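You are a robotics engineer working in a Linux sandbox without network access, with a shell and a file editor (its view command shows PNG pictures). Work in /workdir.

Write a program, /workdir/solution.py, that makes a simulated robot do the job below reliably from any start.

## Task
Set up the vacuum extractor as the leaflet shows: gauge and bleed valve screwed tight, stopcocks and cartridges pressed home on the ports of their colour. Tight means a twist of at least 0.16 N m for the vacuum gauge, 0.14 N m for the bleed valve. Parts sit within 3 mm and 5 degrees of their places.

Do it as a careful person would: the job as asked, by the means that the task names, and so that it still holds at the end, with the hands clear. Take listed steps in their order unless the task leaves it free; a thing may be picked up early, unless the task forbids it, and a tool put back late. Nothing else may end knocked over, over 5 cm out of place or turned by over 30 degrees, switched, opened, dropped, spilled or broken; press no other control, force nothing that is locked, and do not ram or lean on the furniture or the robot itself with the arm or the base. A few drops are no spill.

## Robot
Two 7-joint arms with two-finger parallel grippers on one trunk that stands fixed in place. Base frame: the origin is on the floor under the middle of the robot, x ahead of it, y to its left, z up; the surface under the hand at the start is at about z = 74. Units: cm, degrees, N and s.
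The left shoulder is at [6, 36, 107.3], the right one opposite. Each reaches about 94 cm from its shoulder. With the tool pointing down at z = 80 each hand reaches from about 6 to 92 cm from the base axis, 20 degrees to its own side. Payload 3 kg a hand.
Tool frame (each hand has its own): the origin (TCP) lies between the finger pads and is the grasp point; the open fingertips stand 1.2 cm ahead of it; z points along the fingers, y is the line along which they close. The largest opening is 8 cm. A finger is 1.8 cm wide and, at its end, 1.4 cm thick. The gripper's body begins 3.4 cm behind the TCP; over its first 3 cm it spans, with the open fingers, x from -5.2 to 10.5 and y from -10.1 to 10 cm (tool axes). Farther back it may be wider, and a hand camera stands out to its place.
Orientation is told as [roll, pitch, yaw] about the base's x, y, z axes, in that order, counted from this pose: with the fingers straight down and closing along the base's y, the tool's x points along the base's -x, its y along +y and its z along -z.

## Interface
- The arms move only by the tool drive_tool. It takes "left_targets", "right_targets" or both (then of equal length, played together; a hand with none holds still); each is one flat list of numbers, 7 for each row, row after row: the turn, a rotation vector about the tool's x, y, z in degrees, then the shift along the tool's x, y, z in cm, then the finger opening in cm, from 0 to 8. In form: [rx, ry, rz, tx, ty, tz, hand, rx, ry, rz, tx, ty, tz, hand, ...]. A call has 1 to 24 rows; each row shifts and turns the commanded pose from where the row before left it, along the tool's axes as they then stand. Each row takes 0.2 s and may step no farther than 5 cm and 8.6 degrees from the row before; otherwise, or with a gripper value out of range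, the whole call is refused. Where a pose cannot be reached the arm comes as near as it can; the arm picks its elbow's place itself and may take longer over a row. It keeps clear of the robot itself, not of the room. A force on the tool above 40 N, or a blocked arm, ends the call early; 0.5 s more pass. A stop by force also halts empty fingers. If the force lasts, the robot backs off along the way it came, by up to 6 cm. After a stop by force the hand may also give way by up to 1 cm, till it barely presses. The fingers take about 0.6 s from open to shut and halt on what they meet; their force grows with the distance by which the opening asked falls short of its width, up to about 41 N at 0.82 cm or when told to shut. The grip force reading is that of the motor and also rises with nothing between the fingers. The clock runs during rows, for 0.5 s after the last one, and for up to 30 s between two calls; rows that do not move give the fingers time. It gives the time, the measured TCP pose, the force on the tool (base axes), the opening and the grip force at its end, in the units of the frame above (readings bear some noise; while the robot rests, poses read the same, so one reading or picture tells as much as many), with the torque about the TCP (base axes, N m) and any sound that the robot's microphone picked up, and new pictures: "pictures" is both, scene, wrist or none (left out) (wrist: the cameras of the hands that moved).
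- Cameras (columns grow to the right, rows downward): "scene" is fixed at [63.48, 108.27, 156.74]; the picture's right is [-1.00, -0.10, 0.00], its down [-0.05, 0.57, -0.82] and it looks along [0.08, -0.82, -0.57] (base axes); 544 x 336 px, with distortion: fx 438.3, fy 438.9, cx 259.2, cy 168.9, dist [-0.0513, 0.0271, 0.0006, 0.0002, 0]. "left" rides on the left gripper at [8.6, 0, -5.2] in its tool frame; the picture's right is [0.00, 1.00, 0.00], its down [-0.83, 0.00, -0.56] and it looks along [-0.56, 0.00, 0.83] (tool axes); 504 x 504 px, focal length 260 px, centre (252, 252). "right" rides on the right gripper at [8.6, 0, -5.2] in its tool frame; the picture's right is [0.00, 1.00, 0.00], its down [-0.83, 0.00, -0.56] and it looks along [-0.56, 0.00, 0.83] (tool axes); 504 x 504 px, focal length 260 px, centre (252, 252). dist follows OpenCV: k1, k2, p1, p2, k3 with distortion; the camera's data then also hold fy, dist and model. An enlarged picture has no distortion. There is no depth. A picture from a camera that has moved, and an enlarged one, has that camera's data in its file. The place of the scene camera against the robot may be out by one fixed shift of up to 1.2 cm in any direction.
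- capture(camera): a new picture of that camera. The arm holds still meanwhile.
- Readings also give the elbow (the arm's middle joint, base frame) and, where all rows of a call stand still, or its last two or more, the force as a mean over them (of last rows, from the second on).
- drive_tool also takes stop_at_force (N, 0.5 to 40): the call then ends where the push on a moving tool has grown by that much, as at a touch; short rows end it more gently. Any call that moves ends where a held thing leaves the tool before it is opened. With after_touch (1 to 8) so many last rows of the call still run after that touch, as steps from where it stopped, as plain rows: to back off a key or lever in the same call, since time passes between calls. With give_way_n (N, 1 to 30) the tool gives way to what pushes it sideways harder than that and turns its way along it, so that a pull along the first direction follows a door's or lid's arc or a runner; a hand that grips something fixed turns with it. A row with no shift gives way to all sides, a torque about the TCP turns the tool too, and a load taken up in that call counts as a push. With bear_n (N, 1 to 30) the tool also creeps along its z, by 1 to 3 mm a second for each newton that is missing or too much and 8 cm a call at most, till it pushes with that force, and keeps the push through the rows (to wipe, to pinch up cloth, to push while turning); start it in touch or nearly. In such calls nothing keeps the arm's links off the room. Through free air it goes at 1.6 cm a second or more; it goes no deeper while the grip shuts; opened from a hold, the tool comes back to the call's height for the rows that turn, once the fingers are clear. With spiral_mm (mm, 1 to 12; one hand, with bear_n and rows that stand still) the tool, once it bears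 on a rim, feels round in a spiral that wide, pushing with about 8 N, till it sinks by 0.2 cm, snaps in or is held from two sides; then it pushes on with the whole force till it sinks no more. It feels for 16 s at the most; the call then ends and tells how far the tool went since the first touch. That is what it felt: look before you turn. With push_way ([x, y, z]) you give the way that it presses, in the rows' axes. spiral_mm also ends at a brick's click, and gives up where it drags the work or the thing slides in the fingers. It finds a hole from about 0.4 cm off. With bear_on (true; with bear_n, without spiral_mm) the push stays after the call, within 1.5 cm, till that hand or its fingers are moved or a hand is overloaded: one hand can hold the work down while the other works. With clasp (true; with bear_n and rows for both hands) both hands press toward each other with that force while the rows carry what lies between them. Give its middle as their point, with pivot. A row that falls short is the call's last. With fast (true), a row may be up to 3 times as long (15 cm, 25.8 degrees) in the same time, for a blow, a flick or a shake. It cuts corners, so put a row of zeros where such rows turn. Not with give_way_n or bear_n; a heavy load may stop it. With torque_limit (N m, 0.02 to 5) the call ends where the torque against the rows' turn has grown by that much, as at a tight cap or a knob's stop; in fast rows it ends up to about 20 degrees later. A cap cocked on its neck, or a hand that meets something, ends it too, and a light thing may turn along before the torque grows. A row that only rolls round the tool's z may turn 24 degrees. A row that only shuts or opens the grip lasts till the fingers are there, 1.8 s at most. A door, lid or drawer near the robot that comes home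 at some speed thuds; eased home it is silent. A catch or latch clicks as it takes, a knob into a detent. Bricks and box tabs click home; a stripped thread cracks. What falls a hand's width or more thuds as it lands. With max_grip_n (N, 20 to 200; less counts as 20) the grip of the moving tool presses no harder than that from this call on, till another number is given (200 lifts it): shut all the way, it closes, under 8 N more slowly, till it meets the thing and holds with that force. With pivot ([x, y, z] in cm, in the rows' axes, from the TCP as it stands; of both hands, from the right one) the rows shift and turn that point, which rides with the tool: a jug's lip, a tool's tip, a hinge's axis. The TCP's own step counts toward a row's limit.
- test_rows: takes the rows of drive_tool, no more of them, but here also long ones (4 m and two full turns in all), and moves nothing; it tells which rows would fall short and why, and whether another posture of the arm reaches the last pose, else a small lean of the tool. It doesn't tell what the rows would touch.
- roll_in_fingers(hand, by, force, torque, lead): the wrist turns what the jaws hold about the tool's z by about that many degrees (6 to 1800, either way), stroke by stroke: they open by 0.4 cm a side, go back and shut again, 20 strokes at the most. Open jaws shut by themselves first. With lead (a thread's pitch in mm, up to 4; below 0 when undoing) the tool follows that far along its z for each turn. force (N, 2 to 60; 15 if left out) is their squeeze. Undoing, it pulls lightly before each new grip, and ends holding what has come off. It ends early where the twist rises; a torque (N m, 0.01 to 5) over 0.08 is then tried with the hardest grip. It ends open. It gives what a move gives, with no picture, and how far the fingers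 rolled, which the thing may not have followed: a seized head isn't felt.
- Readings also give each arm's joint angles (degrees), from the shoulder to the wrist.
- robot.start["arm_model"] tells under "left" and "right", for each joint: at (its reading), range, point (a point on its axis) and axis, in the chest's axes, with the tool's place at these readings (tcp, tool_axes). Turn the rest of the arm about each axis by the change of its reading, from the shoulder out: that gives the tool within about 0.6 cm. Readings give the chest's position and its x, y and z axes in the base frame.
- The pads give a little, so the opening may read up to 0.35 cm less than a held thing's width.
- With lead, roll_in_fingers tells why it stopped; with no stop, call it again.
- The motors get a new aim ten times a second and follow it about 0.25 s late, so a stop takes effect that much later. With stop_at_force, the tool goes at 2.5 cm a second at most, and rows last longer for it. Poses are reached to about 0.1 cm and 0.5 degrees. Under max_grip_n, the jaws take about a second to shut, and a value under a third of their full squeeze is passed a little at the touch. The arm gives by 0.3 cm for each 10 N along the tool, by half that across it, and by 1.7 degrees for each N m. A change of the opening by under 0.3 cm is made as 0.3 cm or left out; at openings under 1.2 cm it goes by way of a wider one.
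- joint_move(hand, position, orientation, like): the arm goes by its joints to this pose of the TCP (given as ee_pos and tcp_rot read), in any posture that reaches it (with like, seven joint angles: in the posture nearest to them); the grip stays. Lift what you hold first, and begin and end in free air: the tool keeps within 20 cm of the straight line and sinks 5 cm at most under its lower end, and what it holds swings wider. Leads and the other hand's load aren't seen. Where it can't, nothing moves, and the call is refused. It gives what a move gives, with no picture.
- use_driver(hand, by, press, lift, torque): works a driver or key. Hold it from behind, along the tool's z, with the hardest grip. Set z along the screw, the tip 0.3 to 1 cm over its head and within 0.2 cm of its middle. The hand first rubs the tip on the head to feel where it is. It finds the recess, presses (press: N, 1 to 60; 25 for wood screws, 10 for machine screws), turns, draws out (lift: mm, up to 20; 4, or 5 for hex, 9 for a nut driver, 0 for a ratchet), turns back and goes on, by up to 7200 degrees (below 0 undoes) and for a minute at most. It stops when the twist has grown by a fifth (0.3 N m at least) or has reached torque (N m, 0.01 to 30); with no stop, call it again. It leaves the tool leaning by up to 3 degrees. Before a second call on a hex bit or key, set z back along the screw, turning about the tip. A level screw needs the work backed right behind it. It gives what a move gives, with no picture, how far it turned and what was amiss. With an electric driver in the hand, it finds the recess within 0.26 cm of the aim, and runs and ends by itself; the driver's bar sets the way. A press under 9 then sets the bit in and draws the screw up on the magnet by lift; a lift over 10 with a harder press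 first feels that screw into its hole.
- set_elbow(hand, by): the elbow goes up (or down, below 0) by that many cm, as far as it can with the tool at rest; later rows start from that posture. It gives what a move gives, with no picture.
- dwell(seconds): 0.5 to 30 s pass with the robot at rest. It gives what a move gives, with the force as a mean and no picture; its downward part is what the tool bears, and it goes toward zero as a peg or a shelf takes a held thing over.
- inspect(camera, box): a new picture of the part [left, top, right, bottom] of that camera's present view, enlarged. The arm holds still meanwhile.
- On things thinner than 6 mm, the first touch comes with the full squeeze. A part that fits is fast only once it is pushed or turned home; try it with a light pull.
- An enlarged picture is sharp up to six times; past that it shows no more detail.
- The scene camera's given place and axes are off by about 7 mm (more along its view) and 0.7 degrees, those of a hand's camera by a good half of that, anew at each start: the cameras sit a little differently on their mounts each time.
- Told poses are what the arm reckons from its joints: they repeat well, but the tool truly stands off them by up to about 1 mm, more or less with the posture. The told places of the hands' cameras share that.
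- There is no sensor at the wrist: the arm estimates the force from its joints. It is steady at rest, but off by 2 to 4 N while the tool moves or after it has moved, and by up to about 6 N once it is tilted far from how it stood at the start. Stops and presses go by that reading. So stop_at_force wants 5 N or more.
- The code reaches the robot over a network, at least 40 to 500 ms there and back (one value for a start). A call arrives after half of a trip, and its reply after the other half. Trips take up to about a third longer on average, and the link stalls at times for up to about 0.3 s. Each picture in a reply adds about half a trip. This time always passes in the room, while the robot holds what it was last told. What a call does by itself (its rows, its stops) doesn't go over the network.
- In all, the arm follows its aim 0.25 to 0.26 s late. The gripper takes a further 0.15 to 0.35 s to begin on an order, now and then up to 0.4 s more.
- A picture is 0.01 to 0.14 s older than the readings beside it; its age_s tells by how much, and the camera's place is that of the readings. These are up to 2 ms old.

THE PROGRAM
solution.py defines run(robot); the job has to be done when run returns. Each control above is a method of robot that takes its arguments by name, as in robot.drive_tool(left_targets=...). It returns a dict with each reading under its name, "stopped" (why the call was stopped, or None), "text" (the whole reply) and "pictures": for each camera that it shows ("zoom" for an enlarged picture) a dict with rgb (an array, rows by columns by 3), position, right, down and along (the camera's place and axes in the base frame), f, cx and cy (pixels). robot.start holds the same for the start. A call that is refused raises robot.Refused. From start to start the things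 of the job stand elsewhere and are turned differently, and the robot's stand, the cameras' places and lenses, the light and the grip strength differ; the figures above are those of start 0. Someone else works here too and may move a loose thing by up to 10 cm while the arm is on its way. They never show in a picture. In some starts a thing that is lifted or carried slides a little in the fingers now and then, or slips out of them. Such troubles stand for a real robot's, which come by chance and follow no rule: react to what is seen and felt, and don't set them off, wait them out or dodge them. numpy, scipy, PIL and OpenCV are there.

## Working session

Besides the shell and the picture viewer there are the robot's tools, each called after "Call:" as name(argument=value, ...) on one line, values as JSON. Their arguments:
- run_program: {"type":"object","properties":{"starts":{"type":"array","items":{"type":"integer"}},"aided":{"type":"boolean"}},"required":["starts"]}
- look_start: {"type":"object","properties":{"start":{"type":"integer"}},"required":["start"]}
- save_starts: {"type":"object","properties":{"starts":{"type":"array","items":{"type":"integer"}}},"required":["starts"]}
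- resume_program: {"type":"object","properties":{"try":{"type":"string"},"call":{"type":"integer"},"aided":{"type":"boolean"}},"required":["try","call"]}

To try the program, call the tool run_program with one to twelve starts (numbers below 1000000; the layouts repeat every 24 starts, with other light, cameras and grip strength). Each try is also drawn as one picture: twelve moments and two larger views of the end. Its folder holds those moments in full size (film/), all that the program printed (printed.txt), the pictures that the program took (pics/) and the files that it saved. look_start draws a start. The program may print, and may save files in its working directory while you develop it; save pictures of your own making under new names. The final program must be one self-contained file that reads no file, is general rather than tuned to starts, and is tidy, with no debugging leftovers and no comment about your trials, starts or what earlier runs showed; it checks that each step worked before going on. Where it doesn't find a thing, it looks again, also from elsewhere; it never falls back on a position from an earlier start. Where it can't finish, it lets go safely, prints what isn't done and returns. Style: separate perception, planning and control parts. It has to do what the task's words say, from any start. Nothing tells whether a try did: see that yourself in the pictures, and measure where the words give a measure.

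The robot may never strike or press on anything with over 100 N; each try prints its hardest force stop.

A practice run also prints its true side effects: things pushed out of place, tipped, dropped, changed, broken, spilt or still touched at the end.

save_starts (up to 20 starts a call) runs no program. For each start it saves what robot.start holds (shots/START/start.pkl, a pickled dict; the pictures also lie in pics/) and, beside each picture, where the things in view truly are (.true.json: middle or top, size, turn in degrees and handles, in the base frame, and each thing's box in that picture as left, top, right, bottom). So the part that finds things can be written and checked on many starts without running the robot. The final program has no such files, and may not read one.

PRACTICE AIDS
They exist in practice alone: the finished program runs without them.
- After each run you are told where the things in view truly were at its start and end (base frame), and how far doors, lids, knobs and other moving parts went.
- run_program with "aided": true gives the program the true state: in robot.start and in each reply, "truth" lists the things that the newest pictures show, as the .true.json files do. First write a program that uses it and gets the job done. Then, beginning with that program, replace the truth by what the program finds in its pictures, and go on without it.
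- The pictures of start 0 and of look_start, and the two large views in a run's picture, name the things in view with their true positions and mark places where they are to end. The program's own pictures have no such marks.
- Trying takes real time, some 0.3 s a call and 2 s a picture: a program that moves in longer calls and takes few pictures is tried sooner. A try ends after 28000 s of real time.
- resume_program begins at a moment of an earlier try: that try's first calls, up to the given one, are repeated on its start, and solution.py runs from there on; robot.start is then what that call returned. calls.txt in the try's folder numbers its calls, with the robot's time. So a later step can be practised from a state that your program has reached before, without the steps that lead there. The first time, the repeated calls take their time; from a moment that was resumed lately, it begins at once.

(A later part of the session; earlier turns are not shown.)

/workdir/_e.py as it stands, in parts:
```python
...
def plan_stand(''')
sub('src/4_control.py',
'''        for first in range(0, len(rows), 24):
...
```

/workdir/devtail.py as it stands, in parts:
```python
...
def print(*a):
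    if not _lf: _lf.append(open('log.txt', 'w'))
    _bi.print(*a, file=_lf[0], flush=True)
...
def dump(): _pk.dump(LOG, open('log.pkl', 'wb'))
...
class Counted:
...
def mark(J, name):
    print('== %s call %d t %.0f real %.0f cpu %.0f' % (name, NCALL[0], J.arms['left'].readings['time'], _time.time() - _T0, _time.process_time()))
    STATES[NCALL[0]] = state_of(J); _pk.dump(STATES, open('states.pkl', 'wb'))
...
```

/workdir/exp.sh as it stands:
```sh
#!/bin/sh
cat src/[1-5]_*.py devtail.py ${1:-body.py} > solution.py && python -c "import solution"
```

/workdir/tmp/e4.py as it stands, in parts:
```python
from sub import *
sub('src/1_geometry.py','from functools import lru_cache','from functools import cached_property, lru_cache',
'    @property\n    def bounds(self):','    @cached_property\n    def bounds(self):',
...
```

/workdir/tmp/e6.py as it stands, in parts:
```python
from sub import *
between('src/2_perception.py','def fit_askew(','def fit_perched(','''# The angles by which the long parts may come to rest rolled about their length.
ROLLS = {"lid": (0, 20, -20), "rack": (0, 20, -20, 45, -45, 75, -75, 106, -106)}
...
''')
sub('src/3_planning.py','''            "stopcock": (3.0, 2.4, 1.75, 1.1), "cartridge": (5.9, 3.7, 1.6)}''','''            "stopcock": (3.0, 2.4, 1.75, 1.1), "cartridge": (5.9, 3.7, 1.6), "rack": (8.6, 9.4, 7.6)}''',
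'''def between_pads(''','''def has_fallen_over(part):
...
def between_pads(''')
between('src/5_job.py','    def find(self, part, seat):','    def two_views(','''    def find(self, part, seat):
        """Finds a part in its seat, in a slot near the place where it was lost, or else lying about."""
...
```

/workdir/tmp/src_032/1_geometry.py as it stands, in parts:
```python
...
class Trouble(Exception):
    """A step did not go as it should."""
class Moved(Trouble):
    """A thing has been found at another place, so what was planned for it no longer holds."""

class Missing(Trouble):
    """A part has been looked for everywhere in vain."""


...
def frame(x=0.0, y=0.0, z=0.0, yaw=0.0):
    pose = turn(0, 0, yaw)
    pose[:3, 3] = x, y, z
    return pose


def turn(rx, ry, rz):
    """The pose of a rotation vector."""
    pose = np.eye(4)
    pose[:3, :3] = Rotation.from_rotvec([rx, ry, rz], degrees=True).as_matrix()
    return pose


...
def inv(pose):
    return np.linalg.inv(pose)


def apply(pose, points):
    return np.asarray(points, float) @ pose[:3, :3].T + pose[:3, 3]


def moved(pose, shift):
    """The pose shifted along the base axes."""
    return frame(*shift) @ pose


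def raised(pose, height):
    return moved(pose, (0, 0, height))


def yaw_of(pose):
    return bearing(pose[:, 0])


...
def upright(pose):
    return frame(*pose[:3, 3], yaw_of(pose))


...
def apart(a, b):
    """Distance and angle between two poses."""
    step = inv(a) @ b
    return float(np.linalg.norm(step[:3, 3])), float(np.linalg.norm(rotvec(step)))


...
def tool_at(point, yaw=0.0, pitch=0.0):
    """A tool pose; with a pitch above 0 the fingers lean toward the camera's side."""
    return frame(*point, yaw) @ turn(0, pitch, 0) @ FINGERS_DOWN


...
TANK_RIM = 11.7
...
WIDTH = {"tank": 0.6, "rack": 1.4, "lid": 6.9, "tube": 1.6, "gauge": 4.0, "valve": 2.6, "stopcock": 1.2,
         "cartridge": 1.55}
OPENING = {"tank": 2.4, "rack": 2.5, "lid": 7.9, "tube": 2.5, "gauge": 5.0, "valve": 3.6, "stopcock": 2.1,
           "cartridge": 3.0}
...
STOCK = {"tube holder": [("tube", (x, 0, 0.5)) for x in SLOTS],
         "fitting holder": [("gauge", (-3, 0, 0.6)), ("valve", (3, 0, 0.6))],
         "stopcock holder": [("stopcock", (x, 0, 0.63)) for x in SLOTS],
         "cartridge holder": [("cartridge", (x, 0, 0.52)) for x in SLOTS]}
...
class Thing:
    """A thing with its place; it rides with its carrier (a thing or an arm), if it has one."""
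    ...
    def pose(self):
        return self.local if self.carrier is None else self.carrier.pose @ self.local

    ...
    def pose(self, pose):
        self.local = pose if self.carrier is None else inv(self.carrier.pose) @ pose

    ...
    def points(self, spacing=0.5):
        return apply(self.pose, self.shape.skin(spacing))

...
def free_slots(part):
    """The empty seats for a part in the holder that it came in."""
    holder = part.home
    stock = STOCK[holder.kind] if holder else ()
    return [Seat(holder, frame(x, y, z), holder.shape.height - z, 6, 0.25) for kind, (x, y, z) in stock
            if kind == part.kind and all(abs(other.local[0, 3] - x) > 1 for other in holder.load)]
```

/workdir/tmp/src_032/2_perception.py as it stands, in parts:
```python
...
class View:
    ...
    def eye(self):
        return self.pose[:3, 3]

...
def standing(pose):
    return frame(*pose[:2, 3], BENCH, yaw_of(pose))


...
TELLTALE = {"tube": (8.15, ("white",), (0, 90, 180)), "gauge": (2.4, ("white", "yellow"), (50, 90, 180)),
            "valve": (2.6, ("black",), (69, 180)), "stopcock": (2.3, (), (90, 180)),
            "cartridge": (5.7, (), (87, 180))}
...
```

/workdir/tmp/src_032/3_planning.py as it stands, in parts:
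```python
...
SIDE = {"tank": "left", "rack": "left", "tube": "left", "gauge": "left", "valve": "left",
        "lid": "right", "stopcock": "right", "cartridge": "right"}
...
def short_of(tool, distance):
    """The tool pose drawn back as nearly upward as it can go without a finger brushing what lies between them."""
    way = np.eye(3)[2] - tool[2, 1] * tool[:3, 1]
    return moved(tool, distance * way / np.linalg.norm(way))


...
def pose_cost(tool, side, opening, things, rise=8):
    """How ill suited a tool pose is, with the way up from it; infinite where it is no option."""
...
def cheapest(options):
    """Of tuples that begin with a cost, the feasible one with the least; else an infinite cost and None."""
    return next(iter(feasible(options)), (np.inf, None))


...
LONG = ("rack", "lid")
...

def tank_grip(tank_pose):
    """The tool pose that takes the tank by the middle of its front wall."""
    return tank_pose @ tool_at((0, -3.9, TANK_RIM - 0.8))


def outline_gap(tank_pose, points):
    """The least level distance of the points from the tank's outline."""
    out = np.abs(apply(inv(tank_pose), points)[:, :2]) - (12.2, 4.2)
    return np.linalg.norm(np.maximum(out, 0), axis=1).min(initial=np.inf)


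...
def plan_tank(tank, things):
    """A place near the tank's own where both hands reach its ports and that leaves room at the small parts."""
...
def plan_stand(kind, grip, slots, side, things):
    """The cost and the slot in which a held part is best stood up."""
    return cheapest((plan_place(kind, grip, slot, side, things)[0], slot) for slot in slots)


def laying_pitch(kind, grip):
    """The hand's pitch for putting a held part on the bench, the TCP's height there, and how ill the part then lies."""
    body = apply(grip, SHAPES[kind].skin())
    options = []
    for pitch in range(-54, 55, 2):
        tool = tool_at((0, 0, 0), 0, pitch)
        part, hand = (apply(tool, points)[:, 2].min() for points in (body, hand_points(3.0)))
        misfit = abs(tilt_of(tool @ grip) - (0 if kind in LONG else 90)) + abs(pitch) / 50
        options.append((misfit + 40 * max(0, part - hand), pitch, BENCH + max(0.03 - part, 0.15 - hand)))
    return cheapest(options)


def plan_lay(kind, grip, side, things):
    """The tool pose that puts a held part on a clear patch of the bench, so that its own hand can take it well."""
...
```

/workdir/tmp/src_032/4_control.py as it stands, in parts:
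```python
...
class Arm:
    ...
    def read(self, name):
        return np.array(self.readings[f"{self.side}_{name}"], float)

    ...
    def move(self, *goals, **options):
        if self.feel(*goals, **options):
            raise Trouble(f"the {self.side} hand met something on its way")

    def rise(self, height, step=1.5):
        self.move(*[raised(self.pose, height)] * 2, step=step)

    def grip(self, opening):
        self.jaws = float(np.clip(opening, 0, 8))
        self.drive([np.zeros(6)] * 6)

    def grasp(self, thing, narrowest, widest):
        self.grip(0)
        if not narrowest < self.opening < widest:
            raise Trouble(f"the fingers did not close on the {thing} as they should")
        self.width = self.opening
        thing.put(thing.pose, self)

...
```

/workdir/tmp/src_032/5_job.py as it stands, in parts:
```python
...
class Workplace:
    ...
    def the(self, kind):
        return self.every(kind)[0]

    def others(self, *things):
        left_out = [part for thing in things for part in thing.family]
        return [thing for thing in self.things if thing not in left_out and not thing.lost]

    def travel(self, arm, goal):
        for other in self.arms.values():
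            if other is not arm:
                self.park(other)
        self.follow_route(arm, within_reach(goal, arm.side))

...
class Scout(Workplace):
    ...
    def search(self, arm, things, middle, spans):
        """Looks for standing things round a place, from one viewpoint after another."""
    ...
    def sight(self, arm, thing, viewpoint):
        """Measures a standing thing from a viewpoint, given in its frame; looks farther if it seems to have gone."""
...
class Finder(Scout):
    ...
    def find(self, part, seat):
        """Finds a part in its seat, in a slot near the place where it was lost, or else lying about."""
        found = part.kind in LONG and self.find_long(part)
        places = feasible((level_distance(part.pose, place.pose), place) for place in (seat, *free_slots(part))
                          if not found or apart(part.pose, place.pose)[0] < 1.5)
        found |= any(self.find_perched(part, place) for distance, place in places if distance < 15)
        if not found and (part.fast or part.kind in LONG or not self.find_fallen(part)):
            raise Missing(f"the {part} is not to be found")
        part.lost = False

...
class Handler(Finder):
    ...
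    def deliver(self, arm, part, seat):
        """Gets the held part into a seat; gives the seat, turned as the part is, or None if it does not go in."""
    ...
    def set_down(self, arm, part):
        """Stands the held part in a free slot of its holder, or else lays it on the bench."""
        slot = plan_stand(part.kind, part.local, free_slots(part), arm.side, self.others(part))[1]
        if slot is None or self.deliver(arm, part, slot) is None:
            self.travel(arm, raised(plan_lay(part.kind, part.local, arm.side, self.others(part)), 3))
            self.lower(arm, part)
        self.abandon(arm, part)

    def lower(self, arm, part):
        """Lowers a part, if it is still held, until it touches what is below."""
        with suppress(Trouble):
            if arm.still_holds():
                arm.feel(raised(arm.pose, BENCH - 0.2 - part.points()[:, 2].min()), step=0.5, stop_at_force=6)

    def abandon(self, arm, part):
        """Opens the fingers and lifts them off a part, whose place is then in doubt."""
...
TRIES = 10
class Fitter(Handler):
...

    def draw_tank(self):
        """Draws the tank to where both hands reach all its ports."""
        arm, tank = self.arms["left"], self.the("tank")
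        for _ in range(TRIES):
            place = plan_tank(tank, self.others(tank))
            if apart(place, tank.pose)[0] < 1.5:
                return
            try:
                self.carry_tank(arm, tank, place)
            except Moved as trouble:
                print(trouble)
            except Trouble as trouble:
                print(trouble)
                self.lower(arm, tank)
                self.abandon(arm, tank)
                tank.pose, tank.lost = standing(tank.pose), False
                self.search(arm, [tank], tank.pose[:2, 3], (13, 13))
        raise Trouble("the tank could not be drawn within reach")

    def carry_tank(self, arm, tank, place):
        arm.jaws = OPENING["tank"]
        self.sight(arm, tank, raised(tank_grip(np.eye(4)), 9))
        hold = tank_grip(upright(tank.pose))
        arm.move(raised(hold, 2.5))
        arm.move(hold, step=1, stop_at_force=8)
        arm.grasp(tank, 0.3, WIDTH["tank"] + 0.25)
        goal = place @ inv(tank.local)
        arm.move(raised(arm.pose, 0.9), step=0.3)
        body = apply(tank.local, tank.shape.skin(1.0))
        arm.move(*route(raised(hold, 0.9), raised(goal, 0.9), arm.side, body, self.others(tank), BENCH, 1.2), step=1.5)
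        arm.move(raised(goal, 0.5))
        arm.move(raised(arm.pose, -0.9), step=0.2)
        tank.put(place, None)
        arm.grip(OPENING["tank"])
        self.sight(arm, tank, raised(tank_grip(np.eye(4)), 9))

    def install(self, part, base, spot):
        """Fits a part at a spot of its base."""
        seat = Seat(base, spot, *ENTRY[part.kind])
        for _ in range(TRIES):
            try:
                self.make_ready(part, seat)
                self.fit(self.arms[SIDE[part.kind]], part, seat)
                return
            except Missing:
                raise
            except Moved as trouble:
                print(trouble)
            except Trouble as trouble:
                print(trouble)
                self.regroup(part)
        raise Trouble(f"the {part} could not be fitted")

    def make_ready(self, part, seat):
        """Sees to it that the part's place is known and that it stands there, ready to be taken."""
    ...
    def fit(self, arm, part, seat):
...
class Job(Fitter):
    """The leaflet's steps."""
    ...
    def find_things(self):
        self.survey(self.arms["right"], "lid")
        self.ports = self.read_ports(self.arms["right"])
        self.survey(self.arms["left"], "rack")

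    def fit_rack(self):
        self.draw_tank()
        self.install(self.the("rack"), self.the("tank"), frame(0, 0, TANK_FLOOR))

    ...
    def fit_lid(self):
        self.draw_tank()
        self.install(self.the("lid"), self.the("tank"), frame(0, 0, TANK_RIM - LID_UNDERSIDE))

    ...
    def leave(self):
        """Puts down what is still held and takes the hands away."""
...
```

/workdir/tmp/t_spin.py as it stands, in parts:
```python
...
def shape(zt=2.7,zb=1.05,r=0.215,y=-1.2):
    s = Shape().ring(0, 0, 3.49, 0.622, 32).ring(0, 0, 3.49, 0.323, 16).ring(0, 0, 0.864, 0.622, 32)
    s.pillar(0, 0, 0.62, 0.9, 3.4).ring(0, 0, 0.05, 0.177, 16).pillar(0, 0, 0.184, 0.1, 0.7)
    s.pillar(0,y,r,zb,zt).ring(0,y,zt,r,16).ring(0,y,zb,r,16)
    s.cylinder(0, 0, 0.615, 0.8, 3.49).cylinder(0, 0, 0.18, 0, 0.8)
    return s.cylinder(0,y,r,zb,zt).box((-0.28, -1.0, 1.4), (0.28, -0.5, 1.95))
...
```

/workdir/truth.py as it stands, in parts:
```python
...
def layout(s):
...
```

```bash
cd /workdir && python - <<'E'
import re
def sub(path, a, b):
    s=open(path).read(); assert s.count(a)==1,(path,a,s.count(a)); open(path,'w').write(s.replace(a,b))
sub('src/3_planning.py','''def tank_grip(tank_pose):
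    """The tool pose that takes the tank by the middle of its front wall."""
    return tank_pose @ tool_at((0, -3.9, TANK_RIM - 0.8))
''','''def tank_grip(tank_pose, lean=0, tilt=0):
    """The tool pose that takes the tank by the middle of its front wall, leaning along it and tilted across it."""
    return tank_pose @ frame(0, -3.9, TANK_RIM - 0.8) @ turn(tilt, 0, 0) @ tool_at((0, 0, 0), 0, lean)


def plan_tank_grip(tank_pose, things):
    """The lean and the tilt, as slight as may be, with which the hand reaches the tank."""
    slant = cheapest((pose_cost(tank_grip(tank_pose, lean, tilt), SIDE["tank"], OPENING["tank"], things)
                      + abs(lean) / 3 + tilt, (lean, tilt))
                     for lean in (0, -7, -14, 7, 14) for tilt in range(0, 31, 3))[1]
    if slant is None:
        raise Impasse("no room or reach to take the tank")
    return slant
''')
sub('src/1_geometry.py','''class Missing(Trouble):
    """A part has been looked for everywhere in vain."""
''','''class Impasse(Trouble):
    """Nothing is left to try."""
''')
sub('src/5_job.py','raise Missing(','raise Impasse(')
sub('src/5_job.py','except Missing:','except Impasse:')
sub('src/5_job.py','''        arm, tank = self.arms["left"], self.the("tank")
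        for _ in range(TRIES):''','''        arm, tank = self.arms[SIDE["tank"]], self.the("tank")
        for _ in range(TRIES):''')
sub('src/5_job.py','''                self.carry_tank(arm, tank, place)
            except Moved as trouble:''','''                self.carry_tank(arm, tank, place)
            except Impasse:
                raise
            except Moved as trouble:''')
sub('src/5_job.py','raise Trouble("the tank could not be drawn within reach")','raise Impasse("the tank could not be drawn within reach")')
sub('src/5_job.py','''        hold = tank_grip(upright(tank.pose))
        arm.move(raised(hold, 2.5))
        arm.move(hold, step=1, stop_at_force=8)
        arm.grasp(tank, 0.3, WIDTH["tank"] + 0.25)
        goal = place @ inv(tank.local)
''','''        lean, tilt = plan_tank_grip(upright(tank.pose), self.others())
        hold = tank_grip(upright(tank.pose), lean, tilt)
        arm.move(*[short_of(hold, 3)] * 2)
        arm.move(hold, step=1, stop_at_force=8)
        arm.grasp(tank, 0.3, WIDTH["tank"] + 0.25 + tilt / 25)
        # The pads square the wall between them.
        tank.local = inv(tank_grip(np.eye(4), lean))
        goal = place @ inv(tank.local)
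''')
sub('src/5_job.py','''        for _ in range(TRIES):
            try:
                self.make_ready(part, seat)
                self.fit(''','''        for attempt in range(TRIES):
            try:
                self.make_ready(part, seat)
                if (attempt > 0 or part.kind in LONG) and self.the("lid").carrier is None:
                    self.draw_tank()
                self.fit(''')
sub('src/5_job.py','''        self.draw_tank()
        self.install(self.the("rack")''','''        self.install(self.the("rack")''')
sub('src/5_job.py','''        self.draw_tank()
        self.install(self.the("lid")''','''        self.install(self.the("lid")''')
E
cat > tmp/t_tank.py <<'E'
from dev import *
import collections
names=dict(rack='rack',lid='lid',tubes='tube holder',fittings='fitting holder',stopcocks='stopcock holder',cartridges='cartridge holder',tank='tank')
rng=np.random.default_rng(0); C=collections.Counter(); 
for s in range(24):
    B={names[k]:Thing(names[k],frame(v[0],v[1],74,v[2])) for k,v in layout(s).items()}
    for n,st in STOCK.items():
        for k,a in st: Thing(k,B[n].pose@frame(*a),B[n])
    tank=B['tank']; T=[t for r in B.values() for t in r.family]; O=[t for t in T if t is not tank]; P0=tank.pose
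    out=[plan_tank_grip(P0,T)]
    pts=np.vstack([t.points(1.0) for t in O])
    for k in range(12):
        while 1:
            a=rng.uniform(0,360); P=moved(P0,apply(frame(yaw=a),(rng.uniform(6,10),0,0)))@turn(0,0,rng.uniform(-12,12))
            if outline_gap(P,pts)>0.7 and apply(P,tank.shape.corners)[:,0].max()<96: break
        tank.pose=P
        try: r=plan_tank_grip(P,T)
        except Impasse: r='X'; print('  X',s,P[:2,3].round(1),round(yaw_of(P)))
        C[r]+=1
    print(s,out,end='; ')
print(); print(C.most_common())
E
./exp.sh; head -20 dev.py; OMP_NUM_THREADS=1 python -c "exec(open('tmp/t_tank.py').read())"
```

```text
"""helpers for offline work: from dev import *"""
import glob,pickle,time
_src=''.join(open(f).read() for f in sorted(glob.glob('/workdir/src/[1-5]_*.py')))
exec(compile(_src,'solution','exec'))
from tools_montage import montage
from truth import layout
def overlay(view,items,gain=1.3,r=14):
    im=cv2.convertScaleAbs(view.rgb[...,::-1],alpha=gain)
    for shape,pose in items:
        for u in view.project(view.edges(shape,pose)[0]): cv2.circle(im,tuple((u*16).astype(int)),r,(255,0,255),-1,cv2.LINE_AA,4)
    return im
def load_view(p):
    v=View.__new__(View); v.rgb=p['rgb'] if p['rgb'].ndim==3 else cv2.imdecode(p['rgb'],1); v.smooth=cv2.GaussianBlur(v.rgb.astype(np.float32),(0,0),0.8)
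    v.told,v.pose,v.focal,v.centre=p['told'],p['pose'],p['f'],p['centre']; v.size=np.array(v.rgb.shape[1::-1]); v.fields={}; v.screens=[]
    for sol,P in p['screens']:
        s=Shape(); s.solids=sol; v.screens.append((s,P))
    return v
def logs(run): return pickle.load(open(glob.glob(f'/workdir/runs/*{run}*/log.pkl')[-1],'rb'))
def world(run,call):
    S=pickle.load(open(glob.glob(f'/workdir/runs/*{run}*/states.pkl')[-1],'rb'))[call]
0 [(0, 0)]; 1 [(0, 0)]; 2 [(0, 0)]; 3 [(0, 0)]; 4 [(0, 0)]; 5 [(0, 0)]; 6 [(0, 0)]; 7 [(0, 0)]; 8 [(0, 0)]; 9 [(0, 0)]; 10 [(0, 0)]; 11 [(0, 0)]; 12 [(0, 0)]; 13 [(0, 0)]; 14 [(0, 0)]; 15 [(0, 0)]; 16 [(0, 0)]; 17 [(0, 0)]; 18 [(0, 0)]; 19 [(0, 0)]; 20 [(0, 0)]; 21 [(0, 0)]; 22 [(0, 0)]; 23 [(0, 0)]; 
[((0, 0), 210), ((-14, 0), 26), ((-7, 0), 16), ((0, 6), 9), ((0, 3), 9), ((0, 9), 6), ((-14, 3), 5), ((0, 15), 2), ((-7, 6), 2), ((-14, 6), 1), ((-14, 9), 1), ((-14, 12), 1)]
```

```bash
cd /workdir && cat > tmp/sub.py <<'E'
def sub(path, a, b):
    path={'1':'src/1_geometry.py','2':'src/2_perception.py','3':'src/3_planning.py','4':'src/4_control.py','5':'src/5_job.py'}.get(path,path)
    s=open(path).read(); assert s.count(a)==1,(path,a,s.count(a)); open(path,'w').write(s.replace(a,b))
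E
python - <<'E'
exec(open('tmp/sub.py').read())
sub('3','''    """The lean and the tilt, as slight as may be, with which the hand reaches the tank."""
    slant = cheapest((pose_cost(tank_grip(tank_pose, lean, tilt), SIDE["tank"], OPENING["tank"], things)
                      + abs(lean) / 3 + tilt, (lean, tilt))
                     for lean in (0, -7, -14, 7, 14) for tilt in range(0, 31, 3))[1]
    if slant is None:
        raise Impasse("no room or reach to take the tank")
    return slant
''','''    """The lean and the tilt, as slight as may be, with which the hand gets at the tank; None if it cannot."""
    return cheapest((pose_cost(tank_grip(tank_pose, lean, tilt), SIDE["tank"], OPENING["tank"], things)
                     + abs(lean) / 3 + tilt, (lean, tilt))
                    for lean in (0, -7, -14, 7, 14) for tilt in range(0, 31, 3))[1]
''')
s=open('src/5_job.py').read()
a=s.index('    def draw_tank(self):'); b=s.index('        arm.move(*[short_of(hold, 3)] * 2)')
s=s[:a]+'''    def draw_tank(self):
        """Draws the tank, unless it stands well, to where both hands reach all its ports."""
        arm, tank = self.arms[SIDE["tank"]], self.the("tank")
        place, slant = plan_tank(tank, self.others(tank)), plan_tank_grip(upright(tank.pose), self.others())
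        if slant is None or apart(place, tank.pose)[0] < 1.5:
            return
        arm.jaws, viewpoint = OPENING["tank"], raised(tank_grip(np.eye(4)), 9)
        self.sight(arm, tank, viewpoint)
        try:
            self.carry_tank(arm, tank, place, *slant)
        except Trouble as trouble:
            self.lower(arm, tank)
            self.abandon(arm, tank)
            tank.pose, tank.lost = standing(tank.pose), False
            self.search(arm, [tank], tank.pose[:2, 3], (13, 13))
            raise Moved(trouble) from trouble
        self.sight(arm, tank, viewpoint)

    def carry_tank(self, arm, tank, place, lean, tilt):
        hold = tank_grip(upright(tank.pose), lean, tilt)
'''+s[b:]
open('src/5_job.py','w').write(s)
sub('5','''        arm.grip(OPENING["tank"])
        self.sight(arm, tank, raised(tank_grip(np.eye(4)), 9))
''','''        arm.grip(OPENING["tank"])
        arm.rise(4)
''')
E
sed -n '/def draw_tank/,/def make_ready/p' src/5_job.py
cat > tmp/b_tank.py <<'E'

def run(robot):
    global plan_tank_grip
    J = Job(Counted(robot))
    try:
        J.find_things(); arm, tank = J.arms['left'], J.the('tank')
        for _ in range(4):
            try: J.draw_tank(); break
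            except Moved as t: print(t)
        home = upright(tank.pose)
        for lean, tilt in ((-14, 0), (0, 9), (-14, 12), (0, 18), (-7, 27)):
            far = moved(home, (5, 0, 0))
            for place, slant in ((far, (0, 0)), (home, (lean, tilt))):
                print('slant', slant, 'cost', pose_cost(tank_grip(upright(tank.pose), *slant), 'left', 2.4, J.others()))
                try:
                    J.carry_tank(arm, tank, place, *slant)
                    J.sight(arm, tank, raised(tank_grip(np.eye(4)), 9))
                except Moved as t: print(t)
        print('DONE')
    except Exception:
        print(_tb.format_exc()[-900:])
    try: J.leave()
    except Exception: print(_tb.format_exc()[-900:])
    mark(J, 'end'); dump()
E
./exp.sh tmp/b_tank.py
```

```text
    def draw_tank(self):
        """Draws the tank, unless it stands well, to where both hands reach all its ports."""
        arm, tank = self.arms[SIDE["tank"]], self.the("tank")
        place, slant = plan_tank(tank, self.others(tank)), plan_tank_grip(upright(tank.pose), self.others())
        if slant is None or apart(place, tank.pose)[0] < 1.5:
            return
        arm.jaws, viewpoint = OPENING["tank"], raised(tank_grip(np.eye(4)), 9)
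        self.sight(arm, tank, viewpoint)
        try:
            self.carry_tank(arm, tank, place, *slant)
        except Trouble as trouble:
            self.lower(arm, tank)
            self.abandon(arm, tank)
            tank.pose, tank.lost = standing(tank.pose), False
            self.search(arm, [tank], tank.pose[:2, 3], (13, 13))
            raise Moved(trouble) from trouble
        self.sight(arm, tank, viewpoint)

    def carry_tank(self, arm, tank, place, lean, tilt):
        hold = tank_grip(upright(tank.pose), lean, tilt)
        arm.move(*[short_of(hold, 3)] * 2)
        arm.move(hold, step=1, stop_at_force=8)
        arm.grasp(tank, 0.3, WIDTH["tank"] + 0.25 + tilt / 25)
        # The pads square the wall between them.
        tank.local = inv(tank_grip(np.eye(4), lean))
        goal = place @ inv(tank.local)
        arm.move(raised(arm.pose, 0.9), step=0.3)
        body = apply(tank.local, tank.shape.skin(1.0))
        arm.move(*route(raised(hold, 0.9), raised(goal, 0.9), arm.side, body, self.others(tank), BENCH, 1.2), step=1.5)
        arm.move(raised(goal, 0.5))
        arm.move(raised(arm.pose, -0.9), step=0.2)
        tank.put(place, None)
        arm.grip(OPENING["tank"])
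        arm.rise(4)

    def install(self, part, base, spot):
        """Fits a part at a spot of its base."""
        seat = Seat(base, spot, *ENTRY[part.kind])
        for attempt in range(TRIES):
            try:
                self.make_ready(part, seat)
                if (attempt > 0 or part.kind in LONG) and self.the("lid").carrier is None:
                    self.draw_tank()
                self.fit(self.arms[SIDE[part.kind]], part, seat)
                return
            except Impasse:
                raise
            except Moved as trouble:
                print(trouble)
            except Trouble as trouble:
                print(trouble)
                self.regroup(part)
        raise Trouble(f"the {part} could not be fitted")

    def make_ready(self, part, seat):
```

Call:
run_program(starts=[133,11])

```text
start 133: the program ran to its end; ended at 247 s after 109 calls; force stops 0; side effects: none; picture: runs/033_start133/film.png
truly, at the start (base frame, cm): extractor tank middle [76.6, 2.8, 79.8], turned -74.0 degrees; collection rack middle [59.9, 35.3, 79.0], turned -83.0 degrees; collection tube middle [87.0, 32.3, 79.3], turned -120.0 degrees; collection tube middle [84.7, 28.4, 79.3], turned -120.0 degrees; collection tube middle [82.5, 24.5, 79.3], turned -120.0 degrees; collection tube middle [80.2, 20.6, 79.3], turned -120.0 degrees; extractor lid middle [62.3, -13.4, 76.6], turned -91.0 degrees; vacuum gauge middle [71.9, 26.2, 76.5], turned -115.0 degrees; bleed valve middle [69.4, 20.7, 76.4], turned -115.0 degrees; red stopcock middle [70.0, -25.6, 76.3], turned -88.0 degrees; yellow stopcock middle [69.8, -16.6, 76.3], turned -88.0 degrees; green stopcock middle [70.2, -30.1, 76.3], turned -88.0 degrees; blue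 stopcock middle [69.9, -21.1, 76.3], turned -88.0 degrees; red extraction cartridge middle [84.4, -19.1, 78.2], turned -124.0 degrees; yellow extraction cartridge middle [79.4, -26.6, 78.2], turned -124.0 degrees; green extraction cartridge middle [86.9, -15.4, 78.2], turned -124.0 degrees
truly, at the end (base frame, cm): extractor tank middle [28.9, 0.8, 7.6], turned -134.0 degrees; collection rack middle [60.3, 35.9, 79.0], turned -82.0 degrees; collection tube middle [87.0, 32.3, 79.3], turned -120.0 degrees; collection tube middle [84.7, 28.4, 79.3], turned -120.0 degrees; collection tube middle [82.5, 24.5, 79.3], turned -120.0 degrees; collection tube middle [80.2, 20.6, 79.3], turned -120.0 degrees; extractor lid middle [62.3, -13.4, 76.6], turned -91.0 degrees; vacuum gauge middle [71.9, 26.2, 76.5], turned -115.0 degrees; bleed valve middle [69.4, 20.7, 76.4], turned -115.0 degrees; red stopcock middle [70.0, -25.6, 76.3], turned -88.0 degrees; yellow stopcock middle [69.8, -16.6, 76.3], turned -88.0 degrees; green stopcock middle [70.2, -30.1, 76.3], turned -88.0 degrees; blue stopcock middle [69.9, -21.1, 76.3], turned -88.0 degrees; red extraction cartridge middle [84.4, -19.1, 78.2], turned -124.0 degrees; yellow extraction cartridge middle [79.4, -26.6, 78.2], turned -124.0 degrees; green extraction cartridge middle [86.9, -15.4, 78.2], turned -124.0 degrees

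start 11: the program ran to its end; ended at 144 s after 58 calls; force stops 0; side effects: none; picture: runs/033_start11/film.png
truly, at the start (base frame, cm): extractor tank middle [79.6, 5.1, 79.8], turned -71.0 degrees; collection rack middle [60.0, 37.0, 79.0], turned -88.0 degrees; collection tube middle [78.4, 43.1, 79.3], turned -79.0 degrees; collection tube middle [79.2, 38.6, 79.3], turned -79.0 degrees; collection tube middle [80.1, 34.2, 79.3], turned -79.0 degrees; collection tube middle [80.9, 29.8, 79.3], turned -79.0 degrees; extractor lid middle [61.1, -12.7, 76.6], turned -78.0 degrees; vacuum gauge middle [69.4, 30.1, 76.5], turned -101.0 degrees; bleed valve middle [68.2, 24.2, 76.4], turned -101.0 degrees; red stopcock middle [70.9, -25.0, 76.3], turned -95.0 degrees; yellow stopcock middle [71.7, -16.0, 76.3], turned -95.0 degrees; green stopcock middle [70.5, -29.5, 76.3], turned -95.0 degrees; blue stopcock middle [71.3, -20.5, 76.3], turned -95.0 degrees; red extraction cartridge middle [84.6, -17.0, 78.2], turned -102.0 degrees; yellow extraction cartridge middle [82.7, -25.8, 78.2], turned -102.0 degrees; green extraction cartridge middle [85.6, -12.6, 78.2], turned -102.0 degrees
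truly, at the end (base frame, cm): extractor tank middle [78.4, 6.6, 79.8], turned -69.0 degrees; collection rack middle [60.0, 37.0, 79.0], turned -88.0 degrees; collection tube middle [78.4, 43.1, 79.3], turned -79.0 degrees; collection tube middle [79.2, 38.6, 79.3], turned -79.0 degrees; collection tube middle [80.1, 34.2, 79.3], turned -79.0 degrees; collection tube middle [80.9, 29.8, 79.3], turned -79.0 degrees; extractor lid middle [61.1, -12.7, 76.6], turned -78.0 degrees; vacuum gauge middle [69.4, 30.1, 76.5], turned -101.0 degrees; bleed valve middle [68.2, 24.2, 76.4], turned -101.0 degrees; red stopcock middle [70.9, -25.0, 76.3], turned -95.0 degrees; yellow stopcock middle [71.7, -16.0, 76.3], turned -95.0 degrees; green stopcock middle [70.5, -29.5, 76.3], turned -95.0 degrees; blue stopcock middle [71.3, -20.5, 76.3], turned -95.0 degrees; red extraction cartridge middle [84.6, -17.0, 78.2], turned -102.0 degrees; yellow extraction cartridge middle [82.7, -25.8, 78.2], turned -102.0 degrees; green extraction cartridge middle [85.6, -12.6, 78.2], turned -102.0 degrees
```

```bash
cd /workdir && for s in 133 11; do echo ==== $s; sed -n '/== tank/,$p' runs/033_start$s/log.txt | cut -c1-230; done
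```

```text
==== 133
== tank call 30 t 82 real 94 cpu 21
  [9] locate tank 0.80 (76.58 2.87 74.02 | yaw -74.06 tilt 0.03) change [-0.06  0.    0.02] rot [0.03 0.   0.05] 
    grasp tank o 0.59 call 35
  [10] locate tank 0.85 (74.91 2.03 74.01 | yaw -89.79 tilt 0.03) change [-0.03 -0.09  0.02] rot [0.03 0.01 0.21] 
slant (0, 0) cost 1.2665014240669028
    grasp tank o 0.59 call 46
  [11] locate tank 0.79 (79.95 2.03 73.99 | yaw -89.77 tilt 0.03) change [-0.    0.05 -0.02] rot [0.03 0.01 0.02] 
slant (-14, 0) cost 1.5077380776993252
    grasp tank o 0.59 call 57
  [12] locate tank 0.85 (74.87 2.09 74.01 | yaw -89.42 tilt 0.02) change [-0.06 -0.04  0.  ] rot [0.02 0.01 0.37] 
slant (0, 0) cost 1.2631494951736697
    grasp tank o 0.59 call 68
  [13] locate tank 0.82 (79.82 2.09 73.99 | yaw -89.95 tilt 0.03) change [-0.06 -0.08 -0.02] rot [ 0.03  0.01 -0.16] 
slant (0, 9) cost 1.583321991516995
    grasp tank o 0.84 call 79
  [14] locate tank 0.85 (74.90 2.00 74.00 | yaw -89.80 tilt 0.02) change [ 0.03 -0.   -0.01] rot [ 0.02  0.01 -0.01] 
slant (0, 0) cost 1.2657729046408634
    grasp tank o 0.59 call 90
  [15] locate tank 0.80 (79.79 2.00 74.00 | yaw -89.95 tilt 0.03) change [ 0.03 -0.12 -0.01] rot [ 0.03 -0.   -0.16] 
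slant (-14, 12) cost 1.8580169368890838
    grasp tank o 0.95 call 101
te(raised(hold, 0.9), raised(goal, 0.9), arm.side, body, self.others(tank), BENCH, 1.2), step=1.5)
    ~~~~~~~~^^^^^^^^^^^^^^^^^^^^^^^^^^^^^^^^^^^^^^^^^^^^^^^^^^^^^^^^^^^^^^^^^^^^^^^^^^^^^^^^^^^^^^^^^^^^^^^^^^^^^^^
  File "solution.py", line 2118, in _m
    _mv(self, *goals, **k); d, a = apart(self.pose, goals[-1])
    ~~~^^^^^^^^^^^^^^^^^^^
  File "solution.py", line 1372, in move
    if self.feel(*goals, **options):
       ~~~~~~~~~^^^^^^^^^^^^^^^^^^^
  File "solution.py", line 1369, in feel
    return self.drive([np.r_[rotvec(one), one[:3, 3]] for one in steps], **options)
           ~~~~~~~~~~^^^^^^^^^^^^^^^^^^^^^^^^^^^^^^^^^^^^^^^^^^^^^^^^^^^^^^^^^^^^^^
  File "solution.py", line 2174, in _dr
    return _drive(self, rows, **o)
  File "solution.py", line 1358, in drive
    raise Trouble(f"the {self.load[0]} slipped in the fingers")
<run_path>.Trouble: the tank slipped in the fingers

  lay left [60.  12.  89.4] [ 47.  27.   0. -60.] (58.32 22.70 85.34 | dir -60 tilt 68.0) cpu 1
    drive {}  call 109 t 246.8 [51.81, 41.96, 110.05] [0.0, 0.0, -29.9] F [0.9, -0.3, 0.8] Tz 0.04 o 2.42 0.2  thud
== end call 109 t 247 real 260 cpu 29
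==== 11
== tank call 30 t 84 real 100 cpu 22
  [9] locate tank 0.71 (79.65 5.02 74.00 | yaw -71.05 tilt 0.02) change [-0.06 -0.07 -0.01] rot [ 0.02 -0.01  0.11] 
    grasp tank o 0.6 call 35
  [10] locate tank 0.78 (67.94 4.98 74.01 | yaw -69.82 tilt 0.05) change [ 0.   -0.07  0.  ] rot [0.05 0.01 0.18] 
slant (0, 0) cost 1.1728600609641648
    grasp tank o 0.6 call 46
  [11] locate tank 0.80 (72.78 5.00 74.01 | yaw -69.78 tilt 0.05) change [-0.08 -0.14  0.  ] rot [0.05 0.   0.04] 
slant (-14, 0) cost 1.4042137432901298
    grasp tank o 0.0 call 57
Traceback (most recent call last):
  File "solution.py", line 2191, in run
    J.carry_tank(arm, tank, place, *slant)
    ~~~~~~~~~~~~^^^^^^^^^^^^^^^^^^^^^^^^^^
  File "solution.py", line 1885, in carry_tank
    arm.grasp(tank, 0.3, WIDTH["tank"] + 0.25 + tilt / 25)
    ~~~~~~~~~^^^^^^^^^^^^^^^^^^^^^^^^^^^^^^^^^^^^^^^^^^^^^
  File "solution.py", line 2123, in _g
    try: _gr(self, thing, *a)
         ~~~^^^^^^^^^^^^^^^^^
  File "solution.py", line 1385, in grasp
    raise Trouble(f"the fingers did not close on the {thing} as they should")
<run_path>.Trouble: the fingers did not close on the tank as they should

== end call 58 t 144 real 167 cpu 25
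```

View /workdir/runs/033_start133/film.png

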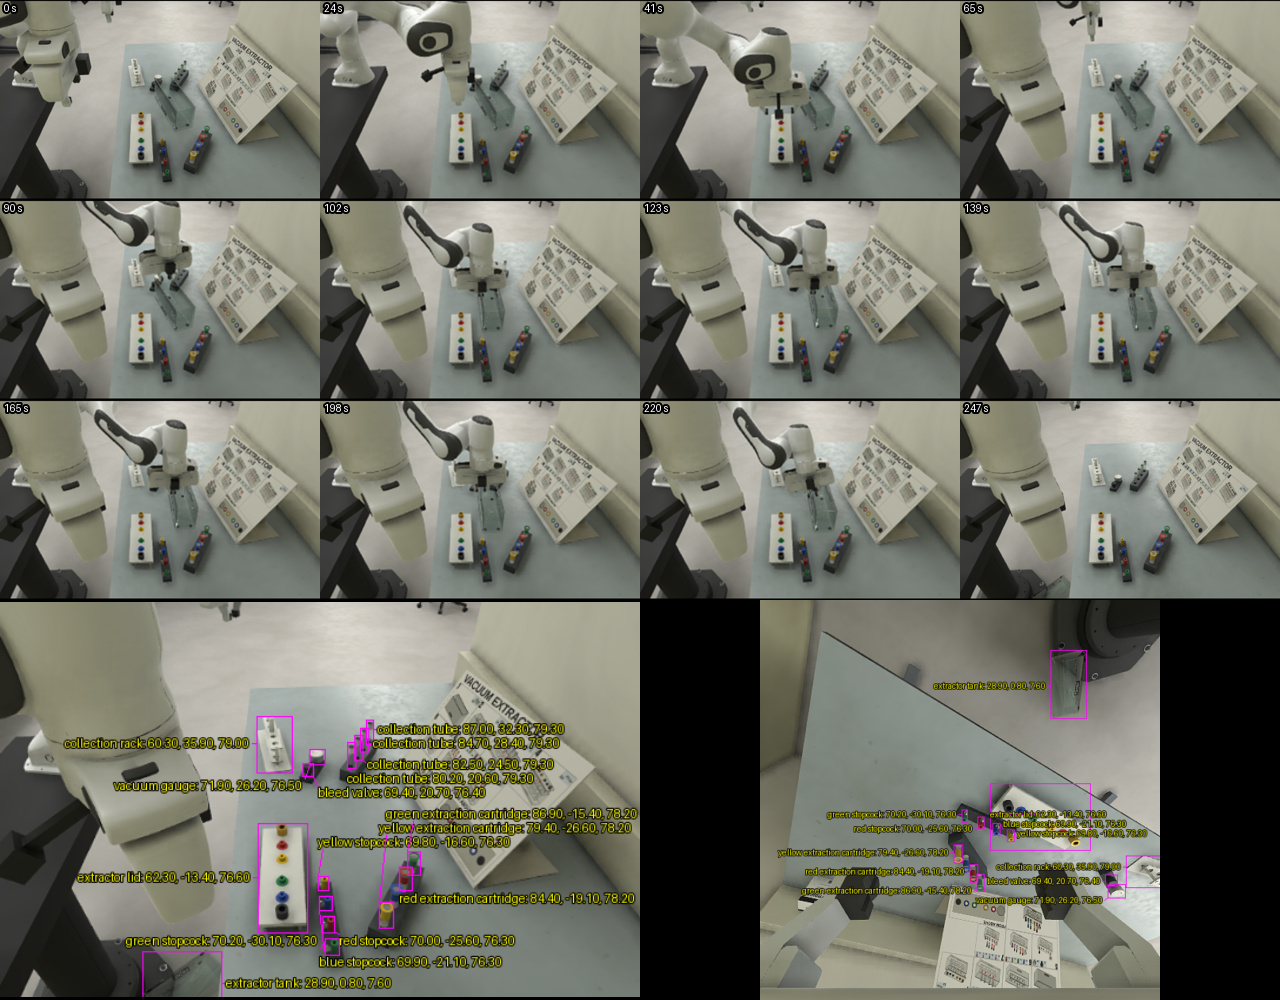

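```bash
cd /workdir && python - <<'E'
exec(open('tmp/sub.py').read())
sub('5','''        tank.local = inv(tank_grip(np.eye(4), lean))
''','''        tank.local, arm.width = inv(tank_grip(np.eye(4), lean)), WIDTH["tank"]
''')
sub('5','''        slot = plan_stand(part.kind, part.local, free_slots(part), arm.side, self.others(part))[1]
        if slot is None or self.deliver(arm, part, slot) is None:
            self.travel(arm, raised(plan_lay(part.kind, part.local, arm.side, self.others(part)), 3))
            self.lower(arm, part)
''','''        slot = plan_stand(part.kind, part.local, free_slots(part), arm.side, self.others(part))[1]
        if slot is None or self.deliver(arm, part, slot) is None:
            self.travel(arm, raised(plan_lay(part.kind, part.local, arm.side, self.others(part)), 3))
            self.lower(arm, part)
''')
sub('3','(0 if kind in LONG else 90))','(90 if kind in TELLTALE else 0))')
E
cat > tmp/b_tank.py <<'E'

def run(robot):
    global plan_tank_grip, plan_tank
    J = Job(Counted(robot))
    try:
        J.find_things(); arm, tank = J.arms['left'], J.the('tank')
        def draw():
            for _ in range(4):
                try: J.draw_tank(); break
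                except Moved as t: print(t)
        draw()
        home = upright(tank.pose); ptg = plan_tank_grip
        for lean, tilt in ((-14, 12), (0, 18), (-7, 27)):
            far = moved(home, (5, 0, 0))
            for place, slant in ((far, None), (home, (lean, tilt))):
                print('slant', slant)
                plan_tank = lambda *a: place; plan_tank_grip = ptg if slant is None else lambda *a: slant
                draw()
        print('DONE')
    except Exception:
        print(_tb.format_exc()[-900:])
    try: J.leave()
    except Exception: print(_tb.format_exc()[-900:])
    mark(J, 'end'); dump()
E
./exp.sh tmp/b_tank.py
```

```text
(no output)
```

Call:
run_program(starts=[133,11])

```text
start 133: the program ran to its end; ended at 262 s after 122 calls; force stops 0; side effects: none; picture: runs/034_start133/film.png
truly, at the start (base frame, cm): extractor tank middle [76.6, 2.8, 79.8], turned -74.0 degrees; collection rack middle [59.9, 35.3, 79.0], turned -83.0 degrees; collection tube middle [87.0, 32.3, 79.3], turned -120.0 degrees; collection tube middle [84.7, 28.4, 79.3], turned -120.0 degrees; collection tube middle [82.5, 24.5, 79.3], turned -120.0 degrees; collection tube middle [80.2, 20.6, 79.3], turned -120.0 degrees; extractor lid middle [62.3, -13.4, 76.6], turned -91.0 degrees; vacuum gauge middle [71.9, 26.2, 76.5], turned -115.0 degrees; bleed valve middle [69.4, 20.7, 76.4], turned -115.0 degrees; red stopcock middle [70.0, -25.6, 76.3], turned -88.0 degrees; yellow stopcock middle [69.8, -16.6, 76.3], turned -88.0 degrees; green stopcock middle [70.2, -30.1, 76.3], turned -88.0 degrees; blue stopcock middle [69.9, -21.1, 76.3], turned -88.0 degrees; red extraction cartridge middle [84.4, -19.1, 78.2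], turned -124.0 degrees; yellow extraction cartridge middle [79.4, -26.6, 78.2], turned -124.0 degrees; green extraction cartridge middle [86.9, -15.4, 78.2], turned -124.0 degrees
truly, at the end (base frame, cm): extractor tank middle [74.9, 1.8, 79.8], turned -90.0 degrees; collection rack middle [59.9, 35.3, 79.0], turned -83.0 degrees; collection tube middle [87.0, 32.3, 79.3], turned -120.0 degrees; collection tube middle [84.7, 28.4, 79.3], turned -120.0 degrees; collection tube middle [82.5, 24.5, 79.3], turned -120.0 degrees; collection tube middle [80.2, 20.6, 79.3], turned -120.0 degrees; extractor lid middle [62.3, -13.4, 76.6], turned -91.0 degrees; vacuum gauge middle [71.9, 26.2, 76.5], turned -115.0 degrees; bleed valve middle [69.4, 20.7, 76.4], turned -115.0 degrees; red stopcock middle [70.0, -25.6, 76.3], turned -88.0 degrees; yellow stopcock middle [69.8, -16.6, 76.3], turned -88.0 degrees; green stopcock middle [70.2, -30.1, 76.3], turned -88.0 degrees; blue stopcock middle [69.9, -21.1, 76.3], turned -88.0 degrees; red extraction cartridge middle [84.4, -19.1, 78.2], turned -124.0 degrees; yellow extraction cartridge middle [79.4, -26.6, 78.2], turned -124.0 degrees; green extraction cartridge middle [86.9, -15.4, 78.2], turned -124.0 degrees

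start 11: the program ran to its end; ended at 142 s after 53 calls; force stops 0; side effects: none; picture: runs/034_start11/film.png
truly, at the start (base frame, cm): extractor tank middle [79.6, 5.1, 79.8], turned -71.0 degrees; collection rack middle [60.0, 37.0, 79.0], turned -88.0 degrees; collection tube middle [78.4, 43.1, 79.3], turned -79.0 degrees; collection tube middle [79.2, 38.6, 79.3], turned -79.0 degrees; collection tube middle [80.1, 34.2, 79.3], turned -79.0 degrees; collection tube middle [80.9, 29.8, 79.3], turned -79.0 degrees; extractor lid middle [61.1, -12.7, 76.6], turned -78.0 degrees; vacuum gauge middle [69.4, 30.1, 76.5], turned -101.0 degrees; bleed valve middle [68.2, 24.2, 76.4], turned -101.0 degrees; red stopcock middle [70.9, -25.0, 76.3], turned -95.0 degrees; yellow stopcock middle [71.7, -16.0, 76.3], turned -95.0 degrees; green stopcock middle [70.5, -29.5, 76.3], turned -95.0 degrees; blue stopcock middle [71.3, -20.5, 76.3], turned -95.0 degrees; red extraction cartridge middle [84.6, -17.0, 78.2], turned -102.0 degrees; yellow extraction cartridge middle [82.7, -25.8, 78.2], turned -102.0 degrees; green extraction cartridge middle [85.6, -12.6, 78.2], turned -102.0 degrees
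truly, at the end (base frame, cm): extractor tank middle [61.1, 1.2, 79.8], turned -70.0 degrees; collection rack middle [60.0, 37.0, 79.0], turned -88.0 degrees; collection tube middle [78.4, 43.1, 79.3], turned -79.0 degrees; collection tube middle [79.2, 38.6, 79.3], turned -79.0 degrees; collection tube middle [80.1, 34.2, 79.3], turned -79.0 degrees; collection tube middle [80.9, 29.8, 79.3], turned -79.0 degrees; extractor lid middle [56.6, -13.8, 76.5], turned -70.0 degrees; vacuum gauge middle [69.4, 30.1, 76.5], turned -101.0 degrees; bleed valve middle [68.2, 24.2, 76.4], turned -101.0 degrees; red stopcock middle [70.9, -25.0, 76.3], turned -95.0 degrees; yellow stopcock middle [71.7, -16.0, 76.3], turned -95.0 degrees; green stopcock middle [70.5, -29.5, 76.3], turned -95.0 degrees; blue stopcock middle [71.3, -20.5, 76.3], turned -95.0 degrees; red extraction cartridge middle [84.6, -17.0, 78.2], turned -102.0 degrees; yellow extraction cartridge middle [82.7, -25.8, 78.2], turned -102.0 degrees; green extraction cartridge middle [85.6, -12.6, 78.2], turned -102.0 degrees
```

```bash
cd /workdir && for s in 133 11; do echo ==== $s; sed -n '/== tank/,$p' runs/034_start$s/log.txt | grep -v "^==" | cut -c1-150; done
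```

```text
==== 133
  [9] locate tank 0.80 (76.58 2.91 74.01 | yaw -74.00 tilt 0.02) change [-0.07  0.02  0.02] rot [0.   0.01 0.06] 
    grasp tank o 0.59 call 35
  [10] locate tank 0.80 (75.00 1.90 74.03 | yaw -90.38 tilt 0.02) change [ 0.1  -0.    0.03] rot [ 0.01  0.01 -0.38] 
slant None
  [11] locate tank 0.83 (75.00 1.91 74.01 | yaw -90.38 tilt 0.02) change [-0.01  0.   -0.01] rot [ 0.01 -0.01  0.  ] 
    grasp tank o 0.59 call 48
  [12] locate tank 0.80 (80.03 1.92 74.01 | yaw -90.34 tilt 0.03) change [-0.02  0.03 -0.01] rot [0.03 0.   0.03] 
slant (-14, 12)
  [13] locate tank 0.82 (80.02 1.94 73.99 | yaw -90.32 tilt 0.02) change [-0.02 -0.01 -0.02] rot [-0.01 -0.    0.02] 
    grasp tank o 0.97 call 61
  [14] locate tank 0.84 (74.95 1.86 74.00 | yaw -90.27 tilt 0.02) change [ 0.04 -0.04 -0.02] rot [0.02 0.01 0.11] 
slant None
  [15] locate tank 0.85 (74.95 1.84 74.00 | yaw -90.31 tilt 0.01) change [0.02 0.   0.  ] rot [-0.01 -0.   -0.04] 
    grasp tank o 0.59 call 74
  [16] locate tank 0.81 (79.86 1.89 73.99 | yaw -90.19 tilt 0.02) change [ 0.01 -0.14 -0.04] rot [ 0.02 -0.    0.19] 
slant (0, 18)
  [17] locate tank 0.79 (79.88 1.92 74.00 | yaw -90.19 tilt 0.03) change [-0.03  0.02  0.02] rot [ 0.01  0.   -0.01] 
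    grasp tank o 1.17 call 87
  [18] locate tank 0.82 (74.98 2.03 74.00 | yaw -90.47 tilt 0.03) change [-0.13 -0.02 -0.02] rot [ 0.03  0.01 -0.09] 
slant None
  [19] locate tank 0.81 (74.97 2.02 73.99 | yaw -90.44 tilt 0.02) change [ 0.01 -0.   -0.01] rot [-0.01 -0.01  0.02] 
    grasp tank o 0.59 call 100
  [20] locate tank 0.81 (79.91 1.87 74.00 | yaw -90.49 tilt 0.02) change [ 0.03 -0.09 -0.02] rot [ 0.02  0.   -0.11] 
slant (-7, 27)
  [21] locate tank 0.80 (79.89 1.87 74.00 | yaw -90.51 tilt 0.02) change [-0.   -0.01 -0.  ] rot [-0.01  0.   -0.02] 
    grasp tank o 1.47 call 113
  [22] locate tank 0.82 (74.93 1.89 74.02 | yaw -90.41 tilt 0.03) change [ 0.01 -0.07 -0.  ] rot [ 0.03  0.   -0.03] 
DONE
==== 11
  [9] locate tank 0.77 (79.68 5.00 74.01 | yaw -71.11 tilt 0.07) change [-0.02 -0.02  0.01] rot [0.06 0.01 0.21] 
    grasp tank o 0.6 call 35
  [10] locate tank 0.24 (69.11 3.32 74.00 | yaw -70.01 tilt 0.00) change [1.96 0.47 0.  ] rot [-0.   -0.   -0.01] 
  [11] search 0.70 (61.22 1.14 74.02 | yaw -70.04 tilt 0.05) next 0.29
  [12] search 0.71 (61.23 1.07 73.92 | yaw -70.08 tilt 0.05) next 0.37
  [13] search 0.67 (61.24 1.10 73.99 | yaw -70.02 tilt 0.03) next 0.33
  [14] search 0.60 (61.14 0.97 73.81 | yaw -69.92 tilt 0.05) next 0.31
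Traceback (most recent call last):
  File "solution.py", line 2186, in run
    draw()
    ~~~~^^
  File "solution.py", line 2184, in draw
    try: J.draw_tank(); break
         ~~~~~~~~~~~^^
  File "solution.py", line 2157, in _d
    def _d(self): mark(self, 'tank'); return _dt(self)
                                             ~~~^^^^^^
  File "solution.py", line 1879, in draw_tank
    self.sight(arm, tank, viewpoint)
    ~~~~~~~~~~^^^^^^^^^^^^^^^^^^^^^^
  File "solution.py", line 1554, in sight
    self.search(arm, [thing], before[:2, 3], (13, 13))
    ~~~~~~~~~~~^^^^^^^^^^^^^^^^^^^^^^^^^^^^^^^^^^^^^^^
  File "solution.py", line 1491, in search
    raise Trouble(f"the {next(iter(sightings))} is not to be found")
<run_path>.Trouble: the tank is not to be found
```

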